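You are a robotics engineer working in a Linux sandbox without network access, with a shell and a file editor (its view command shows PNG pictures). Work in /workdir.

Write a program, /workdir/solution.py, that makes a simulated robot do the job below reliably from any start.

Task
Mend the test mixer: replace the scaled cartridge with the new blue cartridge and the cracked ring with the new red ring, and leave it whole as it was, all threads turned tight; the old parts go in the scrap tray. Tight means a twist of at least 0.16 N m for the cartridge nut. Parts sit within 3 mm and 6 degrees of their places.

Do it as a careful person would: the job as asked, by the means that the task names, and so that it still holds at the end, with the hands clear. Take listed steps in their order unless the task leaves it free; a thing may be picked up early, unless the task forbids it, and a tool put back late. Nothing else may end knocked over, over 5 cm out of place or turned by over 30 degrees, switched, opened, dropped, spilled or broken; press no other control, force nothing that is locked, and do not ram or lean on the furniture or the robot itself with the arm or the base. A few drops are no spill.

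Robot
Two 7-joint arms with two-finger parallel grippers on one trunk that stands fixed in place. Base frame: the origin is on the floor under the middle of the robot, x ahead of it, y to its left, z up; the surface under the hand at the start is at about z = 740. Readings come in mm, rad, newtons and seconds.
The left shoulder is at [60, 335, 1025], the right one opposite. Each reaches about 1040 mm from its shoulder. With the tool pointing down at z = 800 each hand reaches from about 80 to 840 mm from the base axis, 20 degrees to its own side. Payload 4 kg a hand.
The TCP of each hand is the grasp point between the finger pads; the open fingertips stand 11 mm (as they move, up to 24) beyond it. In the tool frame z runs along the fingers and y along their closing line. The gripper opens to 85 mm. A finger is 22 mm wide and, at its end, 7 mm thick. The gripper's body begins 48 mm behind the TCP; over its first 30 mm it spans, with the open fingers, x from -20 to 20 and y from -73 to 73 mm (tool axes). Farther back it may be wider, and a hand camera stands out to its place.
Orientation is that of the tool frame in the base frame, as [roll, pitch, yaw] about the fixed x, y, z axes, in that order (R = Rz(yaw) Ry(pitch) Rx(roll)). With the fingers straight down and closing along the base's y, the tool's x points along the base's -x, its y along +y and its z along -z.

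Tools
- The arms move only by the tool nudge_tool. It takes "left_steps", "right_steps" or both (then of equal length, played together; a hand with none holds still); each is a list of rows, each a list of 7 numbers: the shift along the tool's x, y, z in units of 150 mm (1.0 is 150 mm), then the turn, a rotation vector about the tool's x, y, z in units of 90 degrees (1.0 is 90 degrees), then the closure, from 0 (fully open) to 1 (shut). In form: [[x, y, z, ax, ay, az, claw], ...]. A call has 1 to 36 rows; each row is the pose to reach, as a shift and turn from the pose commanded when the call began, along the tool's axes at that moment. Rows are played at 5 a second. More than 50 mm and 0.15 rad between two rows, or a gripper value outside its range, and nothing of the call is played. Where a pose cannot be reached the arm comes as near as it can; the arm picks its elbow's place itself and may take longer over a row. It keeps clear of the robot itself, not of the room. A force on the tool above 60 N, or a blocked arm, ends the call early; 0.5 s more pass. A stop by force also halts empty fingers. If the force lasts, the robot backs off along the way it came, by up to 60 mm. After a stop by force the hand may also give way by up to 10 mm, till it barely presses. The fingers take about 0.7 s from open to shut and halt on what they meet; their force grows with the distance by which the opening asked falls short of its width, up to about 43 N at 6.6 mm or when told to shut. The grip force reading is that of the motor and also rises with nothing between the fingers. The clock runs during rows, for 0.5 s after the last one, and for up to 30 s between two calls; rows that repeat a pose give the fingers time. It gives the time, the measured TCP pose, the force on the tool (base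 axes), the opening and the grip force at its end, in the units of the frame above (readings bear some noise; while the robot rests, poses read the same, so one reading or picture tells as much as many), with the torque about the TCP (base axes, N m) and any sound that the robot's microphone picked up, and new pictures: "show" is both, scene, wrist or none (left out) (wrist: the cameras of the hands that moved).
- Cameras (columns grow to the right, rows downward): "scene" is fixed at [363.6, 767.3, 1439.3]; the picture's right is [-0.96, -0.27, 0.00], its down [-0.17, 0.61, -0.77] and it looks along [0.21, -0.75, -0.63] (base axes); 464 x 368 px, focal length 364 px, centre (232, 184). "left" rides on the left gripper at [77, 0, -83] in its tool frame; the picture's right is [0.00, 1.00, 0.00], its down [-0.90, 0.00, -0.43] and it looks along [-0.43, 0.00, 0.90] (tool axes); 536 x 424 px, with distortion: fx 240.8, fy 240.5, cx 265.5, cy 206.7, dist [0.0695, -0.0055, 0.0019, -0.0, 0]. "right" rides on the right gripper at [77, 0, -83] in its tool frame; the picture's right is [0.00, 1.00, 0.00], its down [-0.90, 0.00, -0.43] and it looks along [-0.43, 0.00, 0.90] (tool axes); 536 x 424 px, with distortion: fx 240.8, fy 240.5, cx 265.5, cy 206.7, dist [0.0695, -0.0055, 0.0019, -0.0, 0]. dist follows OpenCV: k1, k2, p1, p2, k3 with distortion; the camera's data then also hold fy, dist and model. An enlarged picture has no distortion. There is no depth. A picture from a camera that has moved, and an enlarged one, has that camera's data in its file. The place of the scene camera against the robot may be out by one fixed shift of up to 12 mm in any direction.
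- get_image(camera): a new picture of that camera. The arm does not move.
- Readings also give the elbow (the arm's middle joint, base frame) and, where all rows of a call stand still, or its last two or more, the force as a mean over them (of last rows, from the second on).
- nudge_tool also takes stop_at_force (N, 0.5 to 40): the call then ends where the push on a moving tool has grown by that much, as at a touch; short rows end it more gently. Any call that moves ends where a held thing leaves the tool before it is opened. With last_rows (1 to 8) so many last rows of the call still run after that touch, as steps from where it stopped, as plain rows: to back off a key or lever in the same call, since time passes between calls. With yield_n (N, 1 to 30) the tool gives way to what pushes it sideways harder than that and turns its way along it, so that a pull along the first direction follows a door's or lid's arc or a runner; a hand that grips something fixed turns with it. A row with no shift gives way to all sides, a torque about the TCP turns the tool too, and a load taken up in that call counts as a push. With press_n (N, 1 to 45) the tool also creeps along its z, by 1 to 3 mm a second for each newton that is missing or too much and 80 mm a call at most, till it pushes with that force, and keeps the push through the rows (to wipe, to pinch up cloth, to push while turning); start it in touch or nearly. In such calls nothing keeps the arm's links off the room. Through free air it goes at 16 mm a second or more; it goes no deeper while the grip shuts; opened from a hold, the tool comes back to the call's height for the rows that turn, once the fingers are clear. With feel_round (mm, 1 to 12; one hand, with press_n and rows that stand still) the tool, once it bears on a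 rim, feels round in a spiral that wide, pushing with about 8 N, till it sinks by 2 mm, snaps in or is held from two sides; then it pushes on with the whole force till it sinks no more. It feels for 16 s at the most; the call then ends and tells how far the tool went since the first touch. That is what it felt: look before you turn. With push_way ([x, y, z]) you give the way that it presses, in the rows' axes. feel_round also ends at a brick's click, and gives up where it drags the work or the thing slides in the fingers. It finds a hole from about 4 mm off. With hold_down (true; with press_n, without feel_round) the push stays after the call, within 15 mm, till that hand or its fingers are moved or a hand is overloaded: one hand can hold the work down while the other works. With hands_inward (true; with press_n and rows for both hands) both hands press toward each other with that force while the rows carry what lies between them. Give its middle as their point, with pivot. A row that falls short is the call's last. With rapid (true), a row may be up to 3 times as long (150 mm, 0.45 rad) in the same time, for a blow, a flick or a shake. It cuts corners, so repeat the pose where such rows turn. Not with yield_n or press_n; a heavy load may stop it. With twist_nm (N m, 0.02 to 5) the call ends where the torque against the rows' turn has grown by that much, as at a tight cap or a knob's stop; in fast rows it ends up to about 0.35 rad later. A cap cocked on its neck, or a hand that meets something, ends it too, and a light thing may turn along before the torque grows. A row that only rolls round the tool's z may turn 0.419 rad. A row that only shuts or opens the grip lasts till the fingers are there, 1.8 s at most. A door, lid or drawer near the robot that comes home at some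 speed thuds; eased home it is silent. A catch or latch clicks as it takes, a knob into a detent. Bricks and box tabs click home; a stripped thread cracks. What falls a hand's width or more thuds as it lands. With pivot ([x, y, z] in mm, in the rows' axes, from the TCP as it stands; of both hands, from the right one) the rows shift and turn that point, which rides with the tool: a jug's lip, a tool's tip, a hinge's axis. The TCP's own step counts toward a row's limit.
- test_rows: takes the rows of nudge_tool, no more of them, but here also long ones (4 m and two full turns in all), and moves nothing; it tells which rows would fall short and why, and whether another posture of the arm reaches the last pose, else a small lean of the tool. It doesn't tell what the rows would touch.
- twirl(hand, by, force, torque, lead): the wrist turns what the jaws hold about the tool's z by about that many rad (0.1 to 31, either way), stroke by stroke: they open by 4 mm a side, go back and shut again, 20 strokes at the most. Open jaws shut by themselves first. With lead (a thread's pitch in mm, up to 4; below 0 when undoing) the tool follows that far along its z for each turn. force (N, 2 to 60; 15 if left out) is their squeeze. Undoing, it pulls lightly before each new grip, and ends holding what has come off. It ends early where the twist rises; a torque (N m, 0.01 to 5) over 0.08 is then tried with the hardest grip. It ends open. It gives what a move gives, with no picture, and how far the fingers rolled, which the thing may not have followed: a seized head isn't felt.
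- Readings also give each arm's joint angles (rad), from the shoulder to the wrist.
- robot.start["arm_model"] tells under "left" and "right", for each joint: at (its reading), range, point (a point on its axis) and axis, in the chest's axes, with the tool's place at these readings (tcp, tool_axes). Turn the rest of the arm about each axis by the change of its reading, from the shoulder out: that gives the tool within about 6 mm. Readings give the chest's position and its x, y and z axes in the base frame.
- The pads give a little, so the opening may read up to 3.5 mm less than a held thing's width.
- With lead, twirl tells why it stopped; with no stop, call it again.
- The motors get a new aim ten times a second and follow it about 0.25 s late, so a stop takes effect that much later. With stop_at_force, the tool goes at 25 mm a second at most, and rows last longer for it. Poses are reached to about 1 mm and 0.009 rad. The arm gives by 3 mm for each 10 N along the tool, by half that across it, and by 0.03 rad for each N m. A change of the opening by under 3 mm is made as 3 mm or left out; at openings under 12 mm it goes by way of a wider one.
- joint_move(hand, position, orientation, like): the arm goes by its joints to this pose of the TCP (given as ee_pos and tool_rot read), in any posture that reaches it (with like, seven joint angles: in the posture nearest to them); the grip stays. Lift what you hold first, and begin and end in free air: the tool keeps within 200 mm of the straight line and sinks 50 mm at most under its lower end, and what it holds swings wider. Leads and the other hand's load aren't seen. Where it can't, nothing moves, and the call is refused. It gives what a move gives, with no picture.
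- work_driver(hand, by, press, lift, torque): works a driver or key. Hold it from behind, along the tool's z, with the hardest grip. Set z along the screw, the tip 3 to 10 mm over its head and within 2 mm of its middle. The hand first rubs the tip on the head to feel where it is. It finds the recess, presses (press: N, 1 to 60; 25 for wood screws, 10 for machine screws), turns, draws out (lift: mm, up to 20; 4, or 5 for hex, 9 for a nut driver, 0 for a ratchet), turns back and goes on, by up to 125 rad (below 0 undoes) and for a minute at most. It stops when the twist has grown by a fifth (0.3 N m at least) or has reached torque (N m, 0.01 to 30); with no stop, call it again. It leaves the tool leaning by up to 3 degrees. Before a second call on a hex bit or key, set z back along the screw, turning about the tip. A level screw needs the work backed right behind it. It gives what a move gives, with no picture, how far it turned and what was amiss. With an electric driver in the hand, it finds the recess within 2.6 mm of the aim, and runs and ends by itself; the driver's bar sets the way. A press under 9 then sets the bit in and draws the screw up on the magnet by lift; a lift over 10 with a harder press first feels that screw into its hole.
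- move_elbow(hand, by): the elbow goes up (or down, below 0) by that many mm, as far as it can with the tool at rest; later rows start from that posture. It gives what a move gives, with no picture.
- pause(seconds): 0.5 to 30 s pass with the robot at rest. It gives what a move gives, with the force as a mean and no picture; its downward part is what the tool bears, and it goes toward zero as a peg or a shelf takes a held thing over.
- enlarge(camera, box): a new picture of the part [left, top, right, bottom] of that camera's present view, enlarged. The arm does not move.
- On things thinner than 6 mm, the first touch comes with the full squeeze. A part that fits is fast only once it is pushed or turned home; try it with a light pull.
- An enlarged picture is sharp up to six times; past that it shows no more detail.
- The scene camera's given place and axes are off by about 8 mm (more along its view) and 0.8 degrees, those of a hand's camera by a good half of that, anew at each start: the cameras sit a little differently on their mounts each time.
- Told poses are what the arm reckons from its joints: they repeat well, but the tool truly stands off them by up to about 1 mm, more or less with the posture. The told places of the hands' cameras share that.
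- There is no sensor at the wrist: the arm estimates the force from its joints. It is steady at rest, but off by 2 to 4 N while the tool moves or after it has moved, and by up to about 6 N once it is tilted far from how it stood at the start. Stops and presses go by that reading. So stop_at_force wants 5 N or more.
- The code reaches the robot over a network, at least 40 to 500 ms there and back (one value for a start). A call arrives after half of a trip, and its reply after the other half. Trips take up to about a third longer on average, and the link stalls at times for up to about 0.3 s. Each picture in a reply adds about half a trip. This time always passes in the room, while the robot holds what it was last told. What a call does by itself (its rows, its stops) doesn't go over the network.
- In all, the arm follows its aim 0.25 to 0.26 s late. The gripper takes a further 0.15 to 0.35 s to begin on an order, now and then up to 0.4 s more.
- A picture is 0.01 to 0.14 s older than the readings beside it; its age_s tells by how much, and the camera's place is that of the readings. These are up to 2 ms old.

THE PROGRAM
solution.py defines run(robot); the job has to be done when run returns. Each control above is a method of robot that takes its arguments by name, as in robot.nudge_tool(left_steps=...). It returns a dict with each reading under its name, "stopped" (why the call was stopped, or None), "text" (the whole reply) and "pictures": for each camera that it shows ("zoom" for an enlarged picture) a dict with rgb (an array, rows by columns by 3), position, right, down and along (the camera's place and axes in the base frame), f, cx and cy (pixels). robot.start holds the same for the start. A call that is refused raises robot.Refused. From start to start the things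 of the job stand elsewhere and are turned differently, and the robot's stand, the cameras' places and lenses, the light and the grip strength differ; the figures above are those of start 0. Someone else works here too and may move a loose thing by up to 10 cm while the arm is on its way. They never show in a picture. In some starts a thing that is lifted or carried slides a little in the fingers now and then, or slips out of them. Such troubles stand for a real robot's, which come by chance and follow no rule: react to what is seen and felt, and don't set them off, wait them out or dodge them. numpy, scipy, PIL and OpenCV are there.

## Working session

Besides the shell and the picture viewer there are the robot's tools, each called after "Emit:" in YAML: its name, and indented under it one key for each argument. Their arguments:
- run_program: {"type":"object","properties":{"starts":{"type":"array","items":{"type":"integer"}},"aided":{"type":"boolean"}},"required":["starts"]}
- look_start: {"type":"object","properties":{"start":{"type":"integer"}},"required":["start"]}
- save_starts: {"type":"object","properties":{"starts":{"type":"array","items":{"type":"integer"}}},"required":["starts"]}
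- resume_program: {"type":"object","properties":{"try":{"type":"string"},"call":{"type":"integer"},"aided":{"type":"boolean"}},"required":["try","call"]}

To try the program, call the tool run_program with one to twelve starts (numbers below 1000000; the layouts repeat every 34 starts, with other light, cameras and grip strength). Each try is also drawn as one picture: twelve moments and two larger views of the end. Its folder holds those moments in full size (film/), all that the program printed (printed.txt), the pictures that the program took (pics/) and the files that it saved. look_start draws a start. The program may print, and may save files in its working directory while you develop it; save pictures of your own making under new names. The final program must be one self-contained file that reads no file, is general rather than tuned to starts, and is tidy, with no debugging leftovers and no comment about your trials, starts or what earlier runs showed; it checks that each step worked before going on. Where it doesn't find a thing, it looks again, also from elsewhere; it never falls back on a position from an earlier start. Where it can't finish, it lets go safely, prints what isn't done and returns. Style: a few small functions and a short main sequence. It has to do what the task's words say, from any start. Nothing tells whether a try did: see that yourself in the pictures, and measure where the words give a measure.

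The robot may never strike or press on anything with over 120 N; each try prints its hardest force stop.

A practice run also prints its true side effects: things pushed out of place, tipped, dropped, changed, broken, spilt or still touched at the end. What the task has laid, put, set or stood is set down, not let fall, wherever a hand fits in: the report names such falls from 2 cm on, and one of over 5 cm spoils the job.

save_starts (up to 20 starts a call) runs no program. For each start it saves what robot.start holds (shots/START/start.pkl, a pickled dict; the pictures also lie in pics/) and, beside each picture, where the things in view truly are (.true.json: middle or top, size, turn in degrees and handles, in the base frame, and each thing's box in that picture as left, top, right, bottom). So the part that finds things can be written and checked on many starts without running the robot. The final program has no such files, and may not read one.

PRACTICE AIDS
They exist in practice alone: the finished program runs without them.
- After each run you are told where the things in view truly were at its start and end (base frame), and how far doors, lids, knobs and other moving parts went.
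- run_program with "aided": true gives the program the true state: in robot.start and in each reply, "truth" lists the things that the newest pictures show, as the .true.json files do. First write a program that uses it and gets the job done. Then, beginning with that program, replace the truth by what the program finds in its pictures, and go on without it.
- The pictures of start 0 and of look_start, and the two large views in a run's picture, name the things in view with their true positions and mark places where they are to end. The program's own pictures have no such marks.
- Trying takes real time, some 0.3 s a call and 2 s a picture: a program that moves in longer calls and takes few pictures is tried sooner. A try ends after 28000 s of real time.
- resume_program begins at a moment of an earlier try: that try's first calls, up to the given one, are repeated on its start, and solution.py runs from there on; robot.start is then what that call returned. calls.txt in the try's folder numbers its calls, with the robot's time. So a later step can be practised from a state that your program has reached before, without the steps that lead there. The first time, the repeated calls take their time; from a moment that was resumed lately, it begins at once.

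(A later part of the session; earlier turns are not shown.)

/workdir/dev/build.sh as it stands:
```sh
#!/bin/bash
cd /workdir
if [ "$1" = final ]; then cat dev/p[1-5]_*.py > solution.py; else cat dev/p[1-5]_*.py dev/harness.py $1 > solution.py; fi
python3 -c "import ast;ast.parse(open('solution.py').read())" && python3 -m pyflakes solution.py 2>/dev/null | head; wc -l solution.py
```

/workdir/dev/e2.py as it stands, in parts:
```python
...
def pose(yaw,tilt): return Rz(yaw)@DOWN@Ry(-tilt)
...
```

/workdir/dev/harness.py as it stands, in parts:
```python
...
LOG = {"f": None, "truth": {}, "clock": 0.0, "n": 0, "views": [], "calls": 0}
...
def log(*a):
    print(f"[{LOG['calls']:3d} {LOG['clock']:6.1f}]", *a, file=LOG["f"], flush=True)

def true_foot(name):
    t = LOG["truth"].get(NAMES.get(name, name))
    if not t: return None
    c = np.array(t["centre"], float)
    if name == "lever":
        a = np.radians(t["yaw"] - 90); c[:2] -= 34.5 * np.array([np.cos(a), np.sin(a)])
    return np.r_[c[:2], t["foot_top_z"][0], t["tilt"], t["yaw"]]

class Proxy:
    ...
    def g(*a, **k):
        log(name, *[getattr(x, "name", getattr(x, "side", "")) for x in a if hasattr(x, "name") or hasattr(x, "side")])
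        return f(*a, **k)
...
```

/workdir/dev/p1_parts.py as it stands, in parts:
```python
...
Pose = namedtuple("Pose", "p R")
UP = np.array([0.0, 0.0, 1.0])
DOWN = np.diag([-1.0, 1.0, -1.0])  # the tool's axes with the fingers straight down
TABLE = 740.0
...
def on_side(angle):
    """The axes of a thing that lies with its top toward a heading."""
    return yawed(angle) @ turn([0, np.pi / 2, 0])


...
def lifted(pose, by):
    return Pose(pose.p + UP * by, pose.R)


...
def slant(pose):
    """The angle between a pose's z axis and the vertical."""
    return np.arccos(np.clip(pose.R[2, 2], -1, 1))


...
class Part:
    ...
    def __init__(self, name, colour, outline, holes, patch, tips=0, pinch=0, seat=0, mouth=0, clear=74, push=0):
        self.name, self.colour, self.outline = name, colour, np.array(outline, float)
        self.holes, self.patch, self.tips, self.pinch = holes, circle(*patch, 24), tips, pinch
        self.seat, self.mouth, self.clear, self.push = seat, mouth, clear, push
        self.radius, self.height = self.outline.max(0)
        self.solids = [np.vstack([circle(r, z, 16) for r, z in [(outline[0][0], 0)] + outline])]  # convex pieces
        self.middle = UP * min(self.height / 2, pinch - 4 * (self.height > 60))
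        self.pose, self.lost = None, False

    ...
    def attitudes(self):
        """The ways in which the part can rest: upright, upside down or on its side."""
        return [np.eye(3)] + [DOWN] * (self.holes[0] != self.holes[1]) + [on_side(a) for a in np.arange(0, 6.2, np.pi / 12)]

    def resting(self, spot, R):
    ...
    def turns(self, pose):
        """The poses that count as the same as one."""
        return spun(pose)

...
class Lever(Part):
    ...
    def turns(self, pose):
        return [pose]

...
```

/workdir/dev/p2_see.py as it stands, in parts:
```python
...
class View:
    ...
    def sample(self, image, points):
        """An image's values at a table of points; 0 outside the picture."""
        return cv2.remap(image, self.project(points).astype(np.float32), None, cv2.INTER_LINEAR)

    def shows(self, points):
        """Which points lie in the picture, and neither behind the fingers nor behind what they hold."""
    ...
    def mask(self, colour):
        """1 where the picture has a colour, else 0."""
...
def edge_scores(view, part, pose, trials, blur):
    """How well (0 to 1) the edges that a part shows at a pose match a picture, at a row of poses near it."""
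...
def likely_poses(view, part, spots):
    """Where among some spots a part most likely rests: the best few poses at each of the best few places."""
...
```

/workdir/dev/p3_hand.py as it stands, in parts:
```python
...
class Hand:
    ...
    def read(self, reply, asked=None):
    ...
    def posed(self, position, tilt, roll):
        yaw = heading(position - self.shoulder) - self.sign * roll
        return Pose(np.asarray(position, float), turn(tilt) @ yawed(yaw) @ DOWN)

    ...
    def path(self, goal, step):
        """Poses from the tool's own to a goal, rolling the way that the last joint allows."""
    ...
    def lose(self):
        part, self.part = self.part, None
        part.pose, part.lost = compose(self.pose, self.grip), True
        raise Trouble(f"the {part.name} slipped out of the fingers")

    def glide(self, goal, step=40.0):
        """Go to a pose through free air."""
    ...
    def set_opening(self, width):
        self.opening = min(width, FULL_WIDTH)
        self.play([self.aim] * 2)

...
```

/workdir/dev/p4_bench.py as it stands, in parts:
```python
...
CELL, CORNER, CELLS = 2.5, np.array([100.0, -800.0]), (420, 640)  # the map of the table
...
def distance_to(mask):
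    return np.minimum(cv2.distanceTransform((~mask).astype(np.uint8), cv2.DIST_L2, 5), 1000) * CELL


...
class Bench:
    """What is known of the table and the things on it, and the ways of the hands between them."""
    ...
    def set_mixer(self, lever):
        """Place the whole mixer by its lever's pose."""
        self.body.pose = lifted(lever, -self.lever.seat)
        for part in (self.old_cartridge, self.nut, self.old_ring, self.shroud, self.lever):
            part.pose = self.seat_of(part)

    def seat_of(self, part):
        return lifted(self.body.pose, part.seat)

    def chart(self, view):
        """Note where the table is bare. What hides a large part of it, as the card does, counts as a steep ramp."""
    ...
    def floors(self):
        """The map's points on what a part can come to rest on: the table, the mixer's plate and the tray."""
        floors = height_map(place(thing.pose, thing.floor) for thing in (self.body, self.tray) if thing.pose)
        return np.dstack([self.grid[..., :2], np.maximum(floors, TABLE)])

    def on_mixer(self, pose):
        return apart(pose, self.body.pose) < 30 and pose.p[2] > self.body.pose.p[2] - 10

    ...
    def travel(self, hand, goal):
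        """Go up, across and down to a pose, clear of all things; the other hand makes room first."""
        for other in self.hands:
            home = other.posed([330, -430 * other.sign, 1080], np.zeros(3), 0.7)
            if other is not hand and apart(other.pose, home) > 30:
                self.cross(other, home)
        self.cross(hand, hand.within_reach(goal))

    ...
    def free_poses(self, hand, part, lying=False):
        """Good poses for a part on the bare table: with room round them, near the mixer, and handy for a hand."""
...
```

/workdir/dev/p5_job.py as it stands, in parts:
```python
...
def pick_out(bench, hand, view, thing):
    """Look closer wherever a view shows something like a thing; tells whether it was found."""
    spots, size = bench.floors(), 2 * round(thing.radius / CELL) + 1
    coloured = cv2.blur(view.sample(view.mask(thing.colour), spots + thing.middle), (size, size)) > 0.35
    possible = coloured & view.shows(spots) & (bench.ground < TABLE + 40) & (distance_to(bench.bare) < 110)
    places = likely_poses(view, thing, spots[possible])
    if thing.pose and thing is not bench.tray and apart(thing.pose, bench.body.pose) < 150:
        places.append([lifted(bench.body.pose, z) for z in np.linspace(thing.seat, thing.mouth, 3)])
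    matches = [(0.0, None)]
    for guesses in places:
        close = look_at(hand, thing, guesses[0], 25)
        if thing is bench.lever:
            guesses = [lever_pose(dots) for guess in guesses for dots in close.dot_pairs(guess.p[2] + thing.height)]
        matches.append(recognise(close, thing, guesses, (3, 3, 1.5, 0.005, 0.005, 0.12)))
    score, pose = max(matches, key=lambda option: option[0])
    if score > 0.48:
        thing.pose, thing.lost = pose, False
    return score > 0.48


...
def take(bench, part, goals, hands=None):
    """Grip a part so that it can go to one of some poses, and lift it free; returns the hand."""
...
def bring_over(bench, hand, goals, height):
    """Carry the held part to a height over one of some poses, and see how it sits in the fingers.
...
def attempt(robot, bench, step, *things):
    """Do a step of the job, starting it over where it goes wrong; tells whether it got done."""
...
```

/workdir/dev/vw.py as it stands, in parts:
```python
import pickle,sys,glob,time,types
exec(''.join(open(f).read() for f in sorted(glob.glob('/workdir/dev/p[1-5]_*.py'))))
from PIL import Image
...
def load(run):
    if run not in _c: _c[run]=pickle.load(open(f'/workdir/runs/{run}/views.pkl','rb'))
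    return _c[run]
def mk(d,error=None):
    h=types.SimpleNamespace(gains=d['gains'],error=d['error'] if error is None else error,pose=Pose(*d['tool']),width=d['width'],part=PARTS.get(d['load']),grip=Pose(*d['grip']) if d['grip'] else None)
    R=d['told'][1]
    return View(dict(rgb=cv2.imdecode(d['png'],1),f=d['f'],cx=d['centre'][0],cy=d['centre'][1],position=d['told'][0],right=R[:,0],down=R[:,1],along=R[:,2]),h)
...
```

```bash
cd /workdir; python3 - <<'E'
s=open('dev/p1_parts.py').read()
s=s.replace("self.middle = UP * min(self.height / 2, pinch - 4 * (self.height > 60))","self.middle = UP * np.mean([z for r, z in outline if r == self.radius])  # of its widest section")
open('dev/p1_parts.py','w').write(s)
E
cat > /tmp/t3.py <<'E'
import sys; sys.path.insert(0,'/workdir/dev')
import vw
from vw import *
vw.Hand=lambda *a: types.SimpleNamespace(part=None)
for run in sys.argv[1:]:
    b=vw.Bench(None)
    V=load(run)
    lev=[f for d in V for f in d['fits'] if f['name']=='lever' and not d['load']][1]
    b.set_mixer(Pose(*lev['pose']))
    whole=[d for d in V[:26] if d['f']<260]
    for d in whole:
        v=mk(d); b.chart(v)
        for thing in (b.tray,b.new_cartridge,b.new_ring,b.shroud):
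            t0=time.time()
            spots, size = b.floors(), 2 * round(thing.radius / CELL) + 1
            coloured = cv2.blur(v.sample(v.mask(thing.colour), spots + thing.middle), (size, size)) > 0.35
            possible = coloured & v.shows(spots) & (b.ground < TABLE + 40) & (distance_to(b.bare) < 110)
            pl=likely_poses(v,thing,spots[possible])
            t=V[-1]['truth'].get(thing.name) if thing is b.tray else d['truth'].get(thing.name)
            if pl: print(run,d['n'],thing.name,possible.sum(),'%.1fs'%(time.time()-t0),'true',t and t['centre'][:2],' | '.join('%s %.0f %.2f'%(g[0].p[:2],np.degrees(slant(g[0])),edge_scores(v,thing,g[0],Pose(g[0].p[None],g[0].R),2)[0]) for g in pl))
E
python3 /tmp/t3.py 016_start0 016_start3 015_start8
```

```text
016_start0 15 scrap tray 2552 1.9s true [607.0, 352.0] [605. 350.] 0 0.64 | [597.5 327.5] 0 0.52
016_start0 15 red ring 2903 0.7s true [521.0, -303.0] [566.43 426.07] 90 0.39 | [571.07 416.43] 90 0.43 | [636.19 274.88] 90 0.41
016_start0 15 shroud 7095 3.3s true None [858.65   6.29] 90 0.41 | [956.35  91.21] 90 0.49 | [1056.15   18.79] 90 0.56
016_start0 17 scrap tray 2792 2.0s true [607.0, 352.0] [607.5 350. ] 0 0.70
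016_start0 17 blue cartridge 261 0.2s true [760.0, -128.0] [ 757.5 -127.5] 0 0.58
016_start0 17 red ring 3135 0.8s true [521.0, -303.0] [667.38 316.19] 90 0.64 | [682.38 356.19] 90 0.56 | [566.31 312.38] 90 0.47
016_start0 17 shroud 12114 4.6s true None [ 640. -105.] 180 0.47 | [858.65   8.79] 90 0.37 | [653.71  -3.65] 90 0.36
016_start0 19 blue cartridge 296 0.3s true [760.0, -128.0] [ 760. -130.] 0 0.66
016_start0 19 shroud 12398 4.5s true None [1149.78  146.26] 90 0.66 | [1059.78   26.24] 90 -0.02 | [1085.22  111.26] 90 0.06
016_start0 20 blue cartridge 321 0.3s true [760.0, -128.0] [ 762.5 -127.5] 0 0.51
016_start0 20 red ring 395 0.2s true [521.0, -303.0] [ 522.5 -305. ] 0 0.83 | [655.63 300.02] 90 0.57
016_start0 20 shroud 11383 4.6s true None [998.85  51.29] 90 0.42 | [ 923.65 -418.71] 90 0.46 | [ 921.15 -418.71] 90 0.46
016_start3 15 scrap tray 3047 2.3s true [633.0, 128.0] [630. 130.] 0 0.70 | [632.5 130. ] 0 0.65
016_start3 15 red ring 3590 0.8s true [611.0, -307.0] [ 612.5 -305. ] 0 0.76 | [637.5  187.45] 90 0.41 | [610.   192.55] 90 0.45
016_start3 15 shroud 6746 3.1s true None [ 770.   -317.95] 90 0.54 | [ 735. -290.] 0 0.36
016_start3 18 scrap tray 2230 1.5s true [633.0, 128.0] [630.  127.5] 0 0.74 | [632.5 127.5] 0 0.77
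016_start3 18 red ring 2694 0.6s true [611.0, -307.0] [625.   182.45] 90 0.67 | [651.19 197.38] 90 0.64 | [682.62 143.69] 90 0.47
016_start3 18 shroud 14920 6.1s true None [ 706.21 -108.65] 90 0.43 | [ 708.71 -158.65] 90 0.44 | [1126.35  113.71] 90 0.33
016_start3 19 blue cartridge 171 0.2s true [718.0, -371.0] [ 717.5 -370. ] 0 0.60
016_start3 19 red ring 1030 0.4s true [611.0, -307.0] [ 610.  -307.5] 0 0.86
016_start3 19 shroud 16012 6.6s true None [ 622.5  -170.45] 90 0.51 | [ 813.85 -176.21] 90 0.37 | [ 821.35 -176.21] 90 0.38
016_start3 21 scrap tray 2651 1.8s true [633.0, 128.0] [627.5 125. ] 0 0.65 | [632.5 127.5] 0 0.62
016_start3 21 blue cartridge 306 0.2s true [718.0, -371.0] [ 715. -370.] 0 0.54
016_start3 21 red ring 3017 0.8s true [611.0, -307.0] [ 610.  -307.5] 0 0.82
016_start3 21 shroud 19064 7.1s true None [1137.36 -354.86] 90 0.61 | [1146.26 -305.23] 90 0.60 | [1096.35 -146.21] 90 0.51
015_start8 15 scrap tray 3038 2.8s true [598.0, 244.0] [595. 240.] 0 0.72
015_start8 15 blue cartridge 379 0.3s true [644.0, -258.0] [ 640. -260.] 0 0.56 | [ 666.02 -265.75] 90 0.34
015_start8 15 red ring 3424 0.8s true [797.0, -68.0] [622.5  177.45] 90 0.62 | [640.   182.55] 90 0.65 | [567.5  169.95] 90 0.48
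015_start8 15 shroud 6538 3.2s true None [ 807.5 -352.5] 180 0.69
015_start8 18 scrap tray 1575 1.2s true [598.0, 244.0] [600.  242.5] 0 0.74
015_start8 18 red ring 2358 0.7s true [797.0, -68.0] [795. -70.] 0 0.81 | [610.   177.45] 90 0.57 | [670.05 225.  ] 90 0.58
015_start8 18 shroud 9773 4.5s true None [ 711.21 -121.15] 90 0.43 | [ 965.45 -272.5 ] 90 0.43 | [ 967.95 -272.5 ] 90 0.42
015_start8 20 blue cartridge 53 0.1s true [644.0, -258.0] [ 642.5 -260. ] 0 0.75
015_start8 20 red ring 97 0.2s true [797.0, -68.0] [795. -70.] 0 0.85
015_start8 20 shroud 14493 6.6s true None [1112.5  -102.05] 90 0.55 | [1105.   -102.05] 90 0.56 | [ 630.   -125.45] 90 0.46
015_start8 22 scrap tray 2818 1.8s true [598.0, 244.0] [592.5 235. ] 0 0.64 | [567.5 220. ] 0 0.44
015_start8 22 blue cartridge 232 0.4s true [644.0, -258.0] [ 637.5 -260. ] 0 0.58
015_start8 22 red ring 3101 0.7s true [797.0, -68.0] [533.13 215.03] 90 0.40 | [539.37 202.47] 90 0.39 | [558.13 287.52] 90 0.34
015_start8 22 shroud 14019 5.1s true None [1072.5 -255. ] 0 0.62 | [1052.64 -130.14] 90 0.65 | [1052.72 -263.74] 90 0.62
```

```bash
cd /workdir; python3 - <<'E'
s=open('dev/p1_parts.py').read()
s=s.replace('''        return [np.eye(3)] + [DOWN] * (self.holes[0] != self.holes[1]) + [on_side(a) for a in np.arange(0, 6.2, np.pi / 12)]
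''','''        sides = [on_side(a) for a in np.arange(0, 6.2, np.pi / 12) if self.height > self.radius]
        return [np.eye(3)] + [DOWN] * (self.holes[0] != self.holes[1]) + sides
''')
open('dev/p1_parts.py','w').write(s)
s=open('dev/p5_job.py').read()
s=s.replace('''    possible = coloured & view.shows(spots) & (bench.ground < TABLE + 40) & (distance_to(bench.bare) < 110)
''','''    possible = (coloured & (distance_to(~view.shows(spots + thing.middle)) > min(thing.radius, 25))
                & (bench.ground < TABLE + 20) & (distance_to(bench.bare) < 110) & (spots[..., 0] < 920))
''')
open('dev/p5_job.py','w').write(s)
E
cat > dev/x3.py <<'E'


def toss(bench, part, rng, where, tilt):
    goals = [pose for hand in bench.hands for pose in bench.free_poses(hand, part)]
    hand = take(bench, part, goals)
    b = bench.body.pose.p
    if where == "mixer":
        if not bench.on_mixer(part.pose):
            bring_over(bench, hand, part.turns(bench.seat_of(part)), part.clear - part.seat)
        hand.glide(lifted(hand.aim, rng.uniform(-10, 25) if part is not bench.new_cartridge else 20))
        hand.glide(Pose(hand.aim.p + np.r_[rng.normal(0, 2, 2), 0], hand.aim.R))
    else:
        if where == "plate":
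            a = rng.uniform(0.8, 2.2) * -hand.sign; xy = b[:2] + rng.uniform(52, 85) * np.array([np.cos(a), np.sin(a)])
        elif where == "tray":
            xy = bench.tray.pose.p[:2] + rng.uniform(-50, 50, 2)
        else:
            xy = bench.free_poses(hand, part)[0].p[:2] + rng.uniform(-40, 40, 2)
        a = rng.uniform(0, 6.28)
        bench.travel(hand, hand.posed([*xy, 975 if where == "plate" else 900], tilt * np.array([np.cos(a), np.sin(a), 0]), 0.8))
    hand.set_opening(85)
    log("TOSSED", part.name, where, tilt)
    try: hand.lose()
    except Trouble: pass
    hand.robot.pause(seconds=1)

def _run(robot):
    bench = Bench(robot)
    seed = int(abs(robot.start["left_ee_pos"][0]) * 10); rng = np.random.default_rng(seed)
    attempt(robot, bench, survey)
    def trial(part, where, tilt):
        try:
            toss(bench, part, rng, where, tilt)
        except Trouble:
            pass
        t0 = LOG["clock"]
        ok = attempt(robot, bench, take_off, part)
        t = true_foot(part.name)
        print(part.name, where, tilt, "OK" if ok else "FAILED", "%.0fs" % (LOG["clock"] - t0), t, "err %.1f" % np.linalg.norm(t[:3] - part.pose.p))
        return ok
    trial(bench.new_cartridge, "table", 0.8)
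    if not trial(bench.lever, "mixer" if seed % 2 else "plate", 0): return
    if not trial(bench.shroud, "mixer", 0): return
    trial(bench.shroud, "table" if seed % 4 < 2 else "plate", 0.8 if seed % 4 < 2 else 0)
    if not trial(bench.old_ring, "mixer" if seed % 3 else "plate", 0): return
    if not trial(bench.nut, "plate", 0): return
    trial(bench.nut, "table", 0.8)
    trial(bench.old_cartridge, "plate" if seed % 2 else "tray", 0)
E
dev/build.sh dev/x3.py
```

```text
1269 solution.py
```

Emit:
run_program:
  starts: [4,5,6,7,9,10,11,12]
  aided: true

```text
start 4: the program ran to its end; ended at 441 s after 348 calls; force stops 0; side effects: none; picture: runs/017_start4/film.png
truly, at the start (base frame, mm): blue cartridge middle [634.0, -394.0, 774.0], turned 104.0 degrees; red ring middle [788.0, -25.0, 745.0], turned -179.0 degrees; tap shroud middle [630.0, -50.0, 878.0], turned -90.0 degrees; mixer lever middle [596.0, -50.0, 916.0], turned -90.0 degrees; scrap tray top [755.0, 266.0, 744.0], turned -84.0 degrees
truly, at the end (base frame, mm): blue cartridge middle [499.0, -241.0, 774.0], turned 111.0 degrees; red ring middle [788.0, -25.0, 745.0], turned -179.0 degrees; tap shroud middle [630.0, -50.0, 878.0], turned -90.0 degrees; mixer lever middle [440.0, 59.0, 752.0], turned 116.0 degrees; scaled cartridge middle [630.0, -50.0, 886.0], turned -90.0 degrees; scrap tray top [755.0, 266.0, 744.0], turned -84.0 degrees; scrap tray middle [755.0, 266.0, 757.0], turned -84.0 degrees
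blue cartridge table 0.8 OK 73s [ 499. -241.  740.    0.  111.] err 0.9
Trouble: the lever is not to be seen.
Trouble: the lever is not to be seen.
Trouble: the lever is not to be seen.
Trouble: the lever is not to be seen.
lever mixer 0 FAILED 246s [408.99  43.88 740.   180.   116.  ] err 311.3

start 5: the program ran to its end; ended at 397 s after 339 calls; force stops 0; side effects: none; picture: runs/017_start5/film.png
truly, at the start (base frame, mm): blue cartridge middle [559.0, -201.0, 774.0], turned -123.0 degrees; red ring middle [394.0, -193.0, 745.0], turned 113.0 degrees; tap shroud middle [630.0, -50.0, 878.0], turned -90.0 degrees; mixer lever middle [595.0, -50.0, 916.0], turned -90.0 degrees; scrap tray top [665.0, 167.0, 744.0], turned -103.0 degrees
truly, at the end (base frame, mm): blue cartridge middle [462.0, 260.0, 774.0], turned -3.0 degrees; red ring middle [394.0, -193.0, 745.0], turned 113.0 degrees; tap shroud middle [630.0, -50.0, 878.0], turned -90.0 degrees; mixer lever middle [544.0, 36.0, 752.0], turned -67.0 degrees; scaled cartridge middle [630.0, -50.0, 886.0], turned -90.0 degrees; scrap tray top [665.0, 167.0, 744.0], turned -103.0 degrees; scrap tray middle [665.0, 167.0, 757.0], turned -103.0 degrees
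blue cartridge table 0.8 OK 44s [462. 260. 740.   0.  -3.] err 1.5
Trouble: the lever is not to be seen.
Trouble: the lever is not to be seen.
Trouble: the lever is not to be seen.
Trouble: the lever is not to be seen.
lever mixer 0 FAILED 237s [575.76  49.48 740.   180.   -67.  ] err 238.2

start 6: the program ran to its end; ended at 441 s after 326 calls; force stops 0; side effects: none; picture: runs/017_start6/film.png
truly, at the start (base frame, mm): blue cartridge middle [637.0, -263.0, 774.0], turned 27.0 degrees; red ring middle [456.0, -241.0, 745.0], turned 30.0 degrees; tap shroud middle [630.0, -50.0, 878.0], turned -90.0 degrees; mixer lever middle [596.0, -50.0, 916.0], turned -90.0 degrees; scrap tray top [495.0, 234.0, 744.0], turned -117.0 degrees; scrap tray middle [495.0, 234.0, 757.0], turned -117.0 degrees
truly, at the end (base frame, mm): blue cartridge middle [467.0, 129.0, 774.0], turned 49.0 degrees; red ring middle [456.0, -241.0, 745.0], turned 30.0 degrees; tap shroud middle [630.0, -50.0, 878.0], turned -90.0 degrees; mixer lever middle [673.0, -130.0, 772.0], turned 149.0 degrees; scaled cartridge middle [630.0, -50.0, 886.0], turned -90.0 degrees; scrap tray top [495.0, 234.0, 744.0], turned -117.0 degrees; scrap tray middle [495.0, 234.0, 757.0], turned -117.0 degrees
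blue cartridge table 0.8 OK 9s [467. 129. 740.   0.  49.] err 0.8
Trouble: the lever is not to be seen.
Trouble: the lever is not to be seen.
Trouble: the lever is not to be seen.
Trouble: the lever is not to be seen.
lever plate 0 FAILED 283s [ 655.23 -159.57  760.    180.    149.  ] err 197.8

start 7: the program ran to its end; ended at 646 s after 352 calls; force stops 0; side effects: hk nut is still touched; picture: runs/017_start7/film.png
truly, at the start (base frame, mm): blue cartridge middle [726.0, -270.0, 774.0], turned -54.0 degrees; red ring middle [636.0, -331.0, 745.0], turned -145.0 degrees; tap shroud middle [630.0, -100.0, 878.0], turned -90.0 degrees; mixer lever middle [595.0, -100.0, 916.0], turned -90.0 degrees; scrap tray top [718.0, 269.0, 744.0], turned -71.0 degrees
truly, at the end (base frame, mm): blue cartridge middle [468.0, 70.0, 774.0], turned -106.0 degrees; red ring middle [636.0, -331.0, 745.0], turned -145.0 degrees; cartridge nut middle [630.0, -100.0, 877.0], turned 173.0 degrees; tap shroud middle [433.0, 28.0, 766.0], turned 25.0 degrees; mixer lever middle [618.0, -215.0, 752.0], turned -83.0 degrees; scaled cartridge middle [631.0, -100.0, 886.0], turned -88.0 degrees; cracked ring middle [359.0, -180.0, 745.0], turned -92.0 degrees; scrap tray top [718.0, 269.0, 744.0], turned -71.0 degrees; leaflet middle [983.0, -298.0, 873.0], turned -92.0 degrees; scrap tray middle [718.0, 269.0, 757.0], turned -71.0 degrees
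blue cartridge table 0.8 OK 36s [ 459.   60.  740.    0. -122.] err 1.0
lever plate 0 OK 2s [ 652.24 -210.8   740.      0.    -83.  ] err 2.3
shroud mixer 0 OK 37s [ 379. -160.  740.    0.  -84.] err 0.9
Trouble: the fingers do not get round the shroud.
Trouble: the fingers do not get round the shroud.
Trouble: the fingers do not get round the shroud.
Trouble: the fingers do not get round the shroud.
shroud table 0.8 FAILED 265s [433.  28. 740. 180.  25.] err 52.6
cracked ring mixer 0 OK 30s [ 359. -180.  740.    0.  -92.] err 1.8
ap(self.pose, goal)[0] / 30)), stop_at_force=force)
           ~~~~~~~~~^^^^^^^^^^^^^^^^^^^^^^^^^^^^^^^^^^^^^^^^^^^^^^^^^^^^^^^^^^^^^^^^^^^^^^^^^^^^^^
  File "solution.py", line 512, in play
    self.read(self.robot.nudge_tool(**{f"{self.side}_steps": rows}, **options), poses[-1])
              ~~~~~~~~~~~~~~~~~~~~~^^^^^^^^^^^^^^^^^^^^^^^^^^^^^^^^^^^^^^^^^^^
  File "solution.py", line 1147, in call
    r = getattr(s._r, name)(**kw); LOG["calls"] += 1
    return self._answer()
           ~~~~~~~~~~~~^^
Refused: the rows must be a list of 1 to 36 entries

start 9: the program ran to its end; ended at 291 s after 290 calls; force stops 0; side effects: none; picture: runs/017_start9/film.png
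truly, at the start (base frame, mm): blue cartridge middle [524.0, -323.0, 774.0], turned 109.0 degrees; red ring middle [534.0, -179.0, 745.0], turned 158.0 degrees; tap shroud middle [630.0, -50.0, 878.0], turned -90.0 degrees; mixer lever middle [596.0, -50.0, 916.0], turned -90.0 degrees; scrap tray top [520.0, 296.0, 744.0], turned -58.0 degrees
truly, at the end (base frame, mm): blue cartridge middle [520.0, -319.0, 774.0], turned 107.0 degrees; red ring middle [534.0, -179.0, 745.0], turned 158.0 degrees; tap shroud middle [630.0, -50.0, 878.0], turned -90.0 degrees; mixer lever middle [752.0, -146.0, 752.0], turned -151.0 degrees; scrap tray top [520.0, 296.0, 744.0], turned -58.0 degrees; scrap tray middle [520.0, 296.0, 757.0], turned -58.0 degrees
blue cartridge table 0.8 OK 4s [ 520. -319.  740.    0.  107.] err 2.3
Trouble: the lever is not to be seen.
Trouble: the lever is not to be seen.
Trouble: the lever is not to be seen.
Trouble: the lever is not to be seen.
lever plate 0 FAILED 190s [ 768.73 -176.17  740.    180.   -151.  ] err 251.1

start 10: the program ran to its end; ended at 412 s after 342 calls; force stops 0; side effects: none; picture: runs/017_start10/film.png
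truly, at the start (base frame, mm): blue cartridge middle [625.0, -237.0, 774.0], turned -91.0 degrees; red ring middle [484.0, -379.0, 745.0], turned -154.0 degrees; tap shroud middle [630.0, -50.0, 878.0], turned -90.0 degrees; mixer lever middle [595.0, -50.0, 916.0], turned -90.0 degrees; scrap tray top [491.0, 276.0, 744.0], turned -73.0 degrees; scrap tray middle [491.0, 276.0, 757.0], turned -73.0 degrees
truly, at the end (base frame, mm): blue cartridge middle [381.0, 58.0, 774.0], turned 179.0 degrees; red ring middle [484.0, -379.0, 745.0], turned -154.0 degrees; tap shroud middle [630.0, -50.0, 878.0], turned -90.0 degrees; mixer lever middle [709.0, -234.0, 752.0], turned -159.0 degrees; scrap tray top [491.0, 276.0, 744.0], turned -73.0 degrees; scrap tray middle [491.0, 276.0, 757.0], turned -73.0 degrees
Trouble: something is in the way under the blue cartridge.
blue cartridge table 0.8 OK 92s [381.  58. 740.   0. 179.] err 2.7
Trouble: the lever is not to be seen.
Trouble: the lever is not to be seen.
Trouble: the lever is not to be seen.
Trouble: the lever is not to be seen.
lever plate 0 FAILED 197s [ 721.36 -266.21  740.    180.   -159.  ] err 279.7

start 11: the program ran to its end; ended at 352 s after 327 calls; force stops 0; side effects: none; picture: runs/017_start11/film.png
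truly, at the start (base frame, mm): blue cartridge middle [513.0, -140.0, 774.0], turned -122.0 degrees; red ring middle [677.0, -240.0, 745.0], turned -113.0 degrees; tap shroud middle [680.0, -100.0, 878.0], turned -90.0 degrees; mixer lever middle [646.0, -100.0, 916.0], turned -90.0 degrees; scrap tray top [604.0, 289.0, 744.0], turned -108.0 degrees
truly, at the end (base frame, mm): blue cartridge middle [380.0, -100.0, 774.0], turned -56.0 degrees; red ring middle [677.0, -240.0, 745.0], turned -113.0 degrees; tap shroud middle [680.0, -100.0, 878.0], turned -90.0 degrees; mixer lever middle [542.0, -341.0, 752.0], turned 57.0 degrees; scaled cartridge middle [680.0, -100.0, 886.0], turned -90.0 degrees; scrap tray top [604.0, 289.0, 744.0], turned -108.0 degrees; scrap tray middle [604.0, 289.0, 757.0], turned -108.0 degrees
blue cartridge table 0.8 OK 42s [ 380. -100.  740.    0.  -56.] err 0.7
Trouble: the lever is not to be seen.
Trouble: the lever is not to be seen.
Trouble: the lever is not to be seen.
Trouble: the lever is not to be seen.
lever plate 0 FAILED 190s [ 513.07 -322.21  740.    180.     57.  ] err 336.5

start 12: the program ran to its end; ended at 525 s after 333 calls; force stops 0; side effects: hk nut on the floor; hk cartridge worn was dropped, not set down; picture: runs/017_start12/film.png
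truly, at the start (base frame, mm): blue cartridge middle [614.0, -349.0, 774.0], turned -83.0 degrees; red ring middle [675.0, -359.0, 745.0], turned 71.0 degrees; tap shroud middle [680.0, -100.0, 878.0], turned -90.0 degrees; mixer lever middle [646.0, -100.0, 916.0], turned -90.0 degrees; scrap tray top [707.0, 200.0, 744.0], turned -120.0 degrees
truly, at the end (base frame, mm): blue cartridge middle [481.0, -262.0, 774.0], turned -172.0 degrees; red ring middle [675.0, -359.0, 745.0], turned 71.0 degrees; tap shroud middle [666.0, -162.0, 786.0], turned -100.0 degrees; mixer lever middle [390.0, -18.0, 752.0], turned -59.0 degrees; scaled cartridge middle [731.0, -149.0, 778.0], turned -78.0 degrees; cracked ring middle [377.0, 142.0, 745.0], turned -94.0 degrees; scrap tray top [707.0, 200.0, 744.0], turned -120.0 degrees; leaflet middle [1012.0, -313.0, 873.0], turned -81.0 degrees
blue cartridge table 0.8 OK 65s [ 481. -262.  740.    0. -172.] err 1.5
lever mixer 0 OK 31s [419.57  -0.23 740.     0.   -59.  ] err 0.7
shroud mixer 0 OK 37s [ 420. -140.  740.    0.  -83.] err 1.1
shroud plate 0 OK 2s [ 665. -161.  760.    0. -101.] err 2.3
cracked ring mixer 0 OK 40s [377. 142. 740.   0. -94.] err 2.3
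Trouble: the cartridge nut is not to be seen.
cartridge nut plate 0 OK 51s [1138.  396.   -9.  111.  171.] err 994.2
cartridge nut table 0.8 OK 0s [1138.  396.   -9.  111.  171.] err 994.2
Trouble: no hand can take the scaled cartridge where it has to go.
Trouble: no hand can take the scaled cartridge where it has to go.
Trouble: no hand can take the scaled cartridge where it has to go.
Trouble: no hand can take the scaled cartridge where it has to go.
scaled cartridge plate 0 FAILED 2s [ 731. -149.  755.   90.  -78.] err 42.4
```

```bash
cd /workdir; grep -c "held thing" runs/017_start*/log.txt; grep -h "held thing" runs/017_start*/log.txt | cut -c1-200 | head -20; echo; awk '/TOSSED blue/{f=1} /TOSSED lever/{f=0} f' runs/017_start10/log.txt | grep -v "    nudge" | cut -c1-260 | head -50
```

```text
runs/017_start10/log.txt:0
runs/017_start11/log.txt:0
runs/017_start12/log.txt:0
runs/017_start4/log.txt:0
runs/017_start5/log.txt:0
runs/017_start6/log.txt:0
runs/017_start7/log.txt:0
runs/017_start9/log.txt:1
[ 49   77.2]     nudge r 6  p [ 523.1 -323.5  821.1] F [ 1.3 -0.8 -1. ] Tz -0.01 w 8.7 j7 1.76 STOP stopped in row 6 (right hand): the held thing left the tool; the commanded pose is now the measured 

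[ 54   91.3] TOSSED blue cartridge table 0.8
[ 54   91.3] TROUBLE the blue cartridge slipped out of the fingers
[ 55   92.9]     pause r  {'seconds': 1} p [ 492.4 -225.2  899.5] F [-2.9  1.4  0.9] Tz 0.05 w 85.3 j7 0.27 
[ 55   92.9] search blue cartridge
[ 57   96.0] pick_out right right blue cartridge
[ 58   96.0]   see 28 r blue cartridge  score 0.53 (0.55 0.53 0.34 0.34 0.24 0.16) p [ 524.52 -220.8   760.41] axis [-0.19  0.98  0.  ] yaw 114.4 moved [-2.77 -0.43  2.91] ERR [ 0.14 -1.45  2.51] true tilt/yaw [90. 11.] 1.1s
[ 59   96.0]   see 29 r blue cartridge  score 0.36 (0.20 0.16 0.36 0.36 0.36 0.36) p [ 501.89 -206.94  757.98] axis [0.98 0.19 0.  ] yaw 9.7 moved [-0.24  7.85  0.48] ERR [ 17.21 -14.41   0.07] true tilt/yaw [90. 11.] 1.2s
[ 59   96.0] lay_aside blue cartridge
[ 59   96.0]   plan blue cartridge NONE
[ 59   96.0] take blue cartridge
[ 59   96.0]   plan blue cartridge right lean -1.57 rolls 1.66 0.79 [ 521.06 -202.65  774.66] [379.99 -80.   771.7 ] 0.3s
[ 61  103.1]   see 30 r blue cartridge  score 0.64 (0.64 0.64) p [ 524.45 -219.96  759.27] axis [-0.18  0.98 -0.  ] yaw -92.5 moved [-0.07  0.83 -1.14] ERR [ 0.24 -0.59  1.16] true tilt/yaw [90. 11.] 0.5s
[ 64  109.1]   see 31 r blue cartridge  score 0.65 (0.66 0.65) p [ 524.7  -220.05  758.29] axis [-0.18  0.98 -0.01] yaw -83.7 moved [ 0.25 -0.08 -0.98] ERR [ 0.51 -0.67  0.08] true tilt/yaw [90. 11.] 0.5s
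[ 66  113.5] bring_over right
[ 70  118.7]   see 32 r blue cartridge  score 0.27 (0.29 0.27) p [398.29 -82.59 813.94] axis [-0.98  0.14  0.11] yaw 172.2 moved [ -0.36  -0.62 -14.89] ERR [-1.1   0.27  7.73] true tilt/yaw [120.  94.] 0.4s
[ 70  118.7] set_down right
[ 73  128.1] TROUBLE something is in the way under the blue cartridge
[ 74  129.9] bring_over right
[ 78  133.9]   see 33 r blue cartridge  score 0.61 (0.61 0.61) p [ 453.04 -248.98  826.34] axis [-0.82  0.54 -0.16] yaw -34.5 moved [-1.86  1.19 -3.5 ] ERR [ 0.1  -0.5   0.84] true tilt/yaw [99. 60.] 0.4s
[ 78  133.9] set_down right
[ 79  141.1] let_go right blue cartridge
[ 82  144.6]   see 34 r blue cartridge  score 0.56 (0.51 0.56) p [ 458.11 -244.78  759.28] axis [-0.85  0.53 -0.  ] yaw -3.5 moved [2.39 4.97 1.78] ERR [ 0.31 -0.81  1.19] true tilt/yaw [90. 58.] 0.5s
[ 82  144.6] lay_aside blue cartridge
[ 82  144.6]   plan blue cartridge left lean -0.75 rolls 0.43 2.18 [ 433.57 -229.48  768.88] [380.   109.68 768.89] 0.4s
[ 82  144.6] take blue cartridge
[ 82  144.6]   plan blue cartridge left lean -0.75 rolls 0.43 2.18 [ 433.57 -229.48  768.88] [380.   109.68 768.89] 0.4s
[ 85  154.3]   see 35 l blue cartridge  score 0.70 (0.70 0.70) p [ 458.52 -242.85  757.98] axis [-0.85  0.52 -0.  ] yaw 27.9 moved [ 0.41  1.94 -1.3 ] ERR [ 0.56  0.87 -0.06] true tilt/yaw [90. 58.] 0.5s
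[ 88  160.5]   see 36 l blue cartridge  score 0.73 (0.75 0.73) p [ 458.28 -242.79  757.58] axis [-0.85  0.52  0.  ] yaw 99.5 moved [-0.24  0.06 -0.4 ] ERR [ 0.31  0.91 -0.33] true tilt/yaw [90. 58.] 0.4s
[ 92  166.8] bring_over left
[ 96  174.3]   see 37 l blue cartridge  score 0.76 (0.77 0.76) p [380.24  60.03 811.17] axis [0.01 0.01 1.  ] yaw -89.7 moved [-0.06 -0.46 -0.86] ERR [0.24 1.03 0.17] true tilt/yaw [  0. 180.] 0.4s
[ 96  174.3] set_down left
[ 97  181.6] let_go left blue cartridge
[100  185.1]   see 38 l blue cartridge  score 0.73 (0.74 0.73) p [379.98  59.28 742.2 ] axis [0. 0. 1.] yaw -89.8 moved [-0.02 -0.72  2.2 ] ERR [-1.02  1.28  2.2 ] true tilt/yaw [  0. 179.] 0.5s
[100  185.1] take lever
[100  185.1]   plan lever right lean -0.00 rolls 0.47 0.71 [629.78 -49.79 927.66] [ 580.   -520.    763.85] 1.0s
[103  196.5]   see 39 r lever  score 0.71 (0.71 0.71) p [629.97 -50.44 904.02] axis [0.01 0.   1.  ] yaw 178.2 moved [ 0.18 -0.65  0.22] ERR [ 0.47 -0.44  0.02] true tilt/yaw [  0. -90.] 0.4s
[106  201.4]   see 40 r lever  score 0.76 (0.76 0.76) p [629.85 -50.42 904.33] axis [0. 0. 1.] yaw 179.4 moved [-0.12  0.02  0.31] ERR [ 0.35 -0.42  0.33] true tilt/yaw [  0. -90.] 0.4s
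[109  206.5]       TEXT heard: pop KEY
[112  211.0]       TEXT heard: thud KEY
```

```bash
cd /workdir; awk '/TOSSED shroud table/{f=1} f' runs/017_start7/log.txt | cut -c1-290 | head -32; echo ...; tail -42 runs/017_start7/log.txt | cut -c1-200 | head -26
```

```text
[146  238.1] TOSSED shroud table 0.8
[146  238.1] TROUBLE the shroud slipped out of the fingers
[147  239.7]     pause r  {'seconds': 1} p [358.2 -66.  900. ] F [ 0.4  0.  -2.2] Tz 0.15 w 85.1 j7 0.59 
[147  239.7] search shroud
[148  242.2]     nudge r 9  p [ 369.   -17.8 1060.3] F [ 0.7 -0.9 -1.8] Tz 0.10 w 85.1 j7 -0.29 
[149  242.2] pick_out right right shroud
[150  242.2]   see 61 r shroud  score 0.73 (0.73 0.73 0.60 0.59 0.33 0.28) p [431.99  27.84 791.25] axis [-0.  0. -1.] yaw 178.6 moved [-0.51  0.34 -0.75] ERR [-1.07 -0.16 -0.75] true tilt/yaw [180.  25.] 1.2s
[151  242.2]   see 62 r shroud  score 0.21 (0.00 0.00 0.23 0.21 0.00 0.00) p [ 689.32 -230.17  767.46] axis [-0.9   0.43 -0.  ] yaw -27.8 moved [ 5.56  2.11 -0.54] ERR [ 232.84 -246.99    1.36] true tilt/yaw [180.  25.] 1.1s
[152  242.2]   see 63 r shroud ASKEW score 0.32 (0.34 0.29 0.36 0.31 0.38 0.30) p [614.34 -28.   791.94] axis [-0.02 -1.   -0.03] yaw 2.6 moved [-4.31 -4.21  3.35] ERR [180.87 -81.98  25.11] true tilt/yaw [180.  25.] 0.7s
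[152  242.2] lay_aside shroud
[152  242.2]   plan shroud NONE
[152  242.2] take shroud
[152  242.2]   plan shroud left lean -2.50 rolls 1.46 3.15 [427.1   23.22 775.68] [ 374.78 -112.7   774.7 ] 0.3s
[153  254.1]     nudge r 15  p [ 329.7 -430.2 1080.2] F [ 0.5  0.5 -0.4] Tz 0.12 w 85.1 j7 -0.43 
[154  257.9]     nudge l 14  p [427.6  21.6 833.6] F [-1.3 -1.  -0.8] Tz -0.06 w 76.3 j7 0.57 
[155  257.9]   see 64 shroud nothing 1
[155  257.9] search shroud
[156  259.6]     nudge l 2  p [427.2  22.5 842.7] F [ 0.2 -0.4 -2.5] Tz 0.02 w 76.3 j7 0.59 
[157  262.4]     nudge l 11  p [ 455.3    9.5 1060.4] F [-0.4  1.1 -0.6] Tz -0.14 w 76.3 j7 2.30 
[158  262.4] pick_out left left shroud
[159  262.4]   see 66 l shroud  score 0.69 (0.74 0.69 0.70 0.58 0.33 0.29) p [431.34  27.87 792.71] axis [ 0.  0. -1.] yaw -179.2 moved [-1.16  0.37  0.71] ERR [-1.64 -0.11  0.71] true tilt/yaw [180.  25.] 1.0s
[159  262.4]   plan shroud left lean -2.50 rolls 1.50 3.15 [426.68  23.08 777.13] [ 374.78 -112.7   774.7 ] 0.3s
[160  269.5]     nudge l 11  p [427.1  23.  842.6] F [-0.3 -0.8 -1.2] Tz -0.10 w 76.3 j7 0.57 
[161  270.6]     nudge l 2  p [426.8  22.6 835.2] F [-0.1 -0.9 -2.1] Tz 0.12 w 76.3 j7 0.57 
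[162  270.6]   see 67 shroud nothing 1
[162  270.6] search shroud
[163  272.2]     nudge l 2  p [426.4  22.7 842.3] F [-0.1  0.7 -1.8] Tz -0.10 w 76.3 j7 0.57 
[164  275.1]     nudge l 11  p [ 454.4    8.2 1060.3] F [ 0.2  0.5 -1.8] Tz -0.29 w 76.3 j7 2.29 
[165  275.1] pick_out left left shroud
[166  275.1]   see 69 l shroud  score 0.70 (0.75 0.70 0.68 0.59 0.32 0.30) p [430.88  27.99 792.76] axis [ 0.  0. -1.] yaw 176.5 moved [-1.62  0.49  0.76] ERR [-2.11  0.07  0.76] true tilt/yaw [180.  25.] 1.0s
[166  275.1]   plan shroud left lean -2.50 rolls 1.43 3.15 [425.87  23.59 777.17] [ 374.78 -112.7   774.7 ] 0.3s
[167  282.6]     nudge l 11  p [426.1  23.5 841.4] F [ 0.2  0.6 -1.8] Tz -0.04 w 76.3 j7 0.58 
...
[347  633.9]     nudge r 7  p [630.7 -99.1 890.8] F [-1.9  0.  -1.1] Tz 0.24 w 58.1 j7 0.17 
[348  637.1]     nudge r 7  p [630.8 -99.3 890.4] F [-0.9 -0.2 -0.6] Tz 0.07 w 58.1 j7 -2.31 
[349  639.0]     nudge r 2  p [630.8 -99.3 890.4] F [-0.8 -0.2 -0.6] Tz 0.08 w 48.4 j7 -2.31 
[350  642.0]     nudge r 7  p [630.2 -99.5 890.8] F [-2.8  0.2 -0.6] Tz 0.19 w 48.4 j7 -0.00 
[351  645.0]     nudge r 7  p [630.9 -99.4 890.9] F [-1.2  0.5 -1.2] Tz 0.11 w 48.4 j7 2.30 
Traceback (most recent call last):
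  File "solution.py", line 1214, in run
    _run(Proxy(robot))
    ~~~~^^^^^^^^^^^^^^
  File "solution.py", line 1267, in _run
    if not trial(bench.nut, "plate", 0): return
           ~~~~~^^^^^^^^^^^^^^^^^^^^^^^
  File "solution.py", line 1254, in trial
    toss(bench, part, rng, where, tilt)
    ~~~~^^^^^^^^^^^^^^^^^^^^^^^^^^^^^^^
  File "solution.py", line 1226, in toss
    hand = take(bench, part, goals)
  File "solution.py", line 1164, in g
    return f(*a, **k)
  File "solution.py", line 910, in take
    unscrew(hand, part)
    ~~~~~~~^^^^^^^^^^^^
  File "solution.py", line 1164, in g
    return f(*a, **k)
  File "solution.py", line 891, in unscrew
    if turned > 19 and not hand.feel(lifted(hand.aim, 8), 12):
```

```bash
cd /workdir; awk '/TOSSED cartridge nut/{f=1} f' runs/017_start12/log.txt | grep "  see\|TOSSED\|TROUBLE\|plan" | grep -v "score 0.[0-3]\|nothing" | cut -c1-250 | head -20; awk '/TOSSED lever/{f=1} f' runs/017_start4/log.txt | grep "pick_out\|  see" | head -5 | cut -c1-200; awk '/TOSSED lever/{f=1} f' runs/017_start6/log.txt | grep "pick_out\|  see" | head -5 | cut -c1-200
```

```text
[263  443.3] TOSSED cartridge nut plate 0
[263  443.3] TROUBLE the cartridge nut slipped out of the fingers
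[293  474.3]   see 101 l cartridge nut  score 0.42 (0.47 0.42 0.00 0.00 0.00 0.00) p [ 718.03 -129.69  783.16] axis [-0.97 -0.26  0.  ] yaw -154.8 moved [-1.86  5.65 -1.96] ERR [-437.38 -530.28  754.22] true tilt/yaw [111. 171.] 0.5s
[300  481.0] TROUBLE the cartridge nut is not to be seen
[307  489.6]   see 110 r cartridge nut ASKEW score 0.44 (0.50 0.00 0.50 0.00 0.00 0.00) p [683.82 -92.34 839.59] axis [-0.07 -0.32  0.94] yaw 177.3 moved [  4.13   7.46 -20.93] ERR [-455.5  -494.11  827.59] true tilt/yaw [111. 171.] 0.9s
[314  495.9]   see 115 r cartridge nut ASKEW score 0.52 (0.58 0.41 0.58 0.35 0.33 0.16) p [ 768.82 -144.07  739.58] axis [-0.02  0.03  1.  ] yaw -3.5 moved [13.82 -4.07 -0.42] ERR [-369.46 -539.6   728.58] true tilt/yaw [111. 171.] 0.7s
[315  495.9]   plan cartridge nut NONE
[315  495.9] TROUBLE no hand can take the cartridge nut where it has to go
[315  495.9]   plan scaled cartridge right lean -0.00 rolls 0.62 0.45 [679.69 -99.8  891.72] [ 380.  -180.   779.2] 0.3s
[317  501.6]   see 117 r scaled cartridge  score 0.66 (0.65 0.66) p [679.25 -98.52 852.06] axis [ 0.01 -0.    1.  ] yaw -179.9 moved [-0.45  1.28 -0.46] ERR [-0.75  0.48  0.06] true tilt/yaw [  0. -89.] 0.5s
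[321  508.5]   see 118 r scaled cartridge  score 0.54 (0.55 0.54) p [679.64 -98.86 851.9 ] axis [ 0.01 -0.    1.  ] yaw -179.9 moved [ 0.39 -0.34 -0.16] ERR [-0.36  0.14 -0.1 ] true tilt/yaw [  0. -89.] 0.6s
[326  516.7] TOSSED scaled cartridge plate 0
[326  516.7] TROUBLE the scaled cartridge slipped out of the fingers
[330  520.0]   see 120 r scaled cartridge  score 0.50 (0.51 0.36 0.51 0.50 0.31 0.22) p [ 695.96 -154.39  777.96] axis [0.98 0.21 0.01] yaw -8.8 moved [-1.17  2.9  -0.06] ERR [-1.82  1.59  0.21] true tilt/yaw [ 90. -78.] 0.9s
[331  520.0]   see 121 r scaled cartridge  score 0.51 (0.50 0.51 0.29 0.22 0.32 0.28) p [ 695.86 -154.22  778.2 ] axis [0.98 0.2  0.01] yaw 4.4 moved [1.23 0.57 0.18] ERR [-1.89  1.63  0.44] true tilt/yaw [ 90. -78.] 1.3s
[333  520.0]   see 123 r scaled cartridge ASKEW score 0.43 (0.47 0.40 0.49 0.39 0.49 0.40) p [ 681.99 -101.43  879.99] axis [-0.35 -0.15  0.92] yaw 175.7 moved [ 2.29 -1.63 20.47] ERR [-61.06  42.43 133.31] true tilt/yaw [ 90. -78.] 1.4s
[333  520.0]   plan scaled cartridge NONE
[333  520.0]   plan scaled cartridge NONE
[333  520.0] TROUBLE no hand can take the scaled cartridge where it has to go
[333  520.0]   plan scaled cartridge NONE
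[109  195.6] pick_out right right lever
[110  195.6]   see 44 lever nothing 0
[111  195.6]   see 45 lever nothing 0
[112  195.6]   see 46 lever nothing 0
[113  195.6]   see 47 lever nothing 0
[ 82  155.4] pick_out right right lever
[ 83  155.4]   see 35 lever nothing 0
[ 84  155.4]   see 36 lever nothing 0
[ 85  155.4]   see 37 lever nothing 0
[ 86  155.4]   see 38 lever nothing 0
```

```bash
cd /workdir; python3 dev/vw.py 017_start7 61 64 017_start4 43 44 017_start6 34 35 017_start12 115 120
```

```text
(no output)
```

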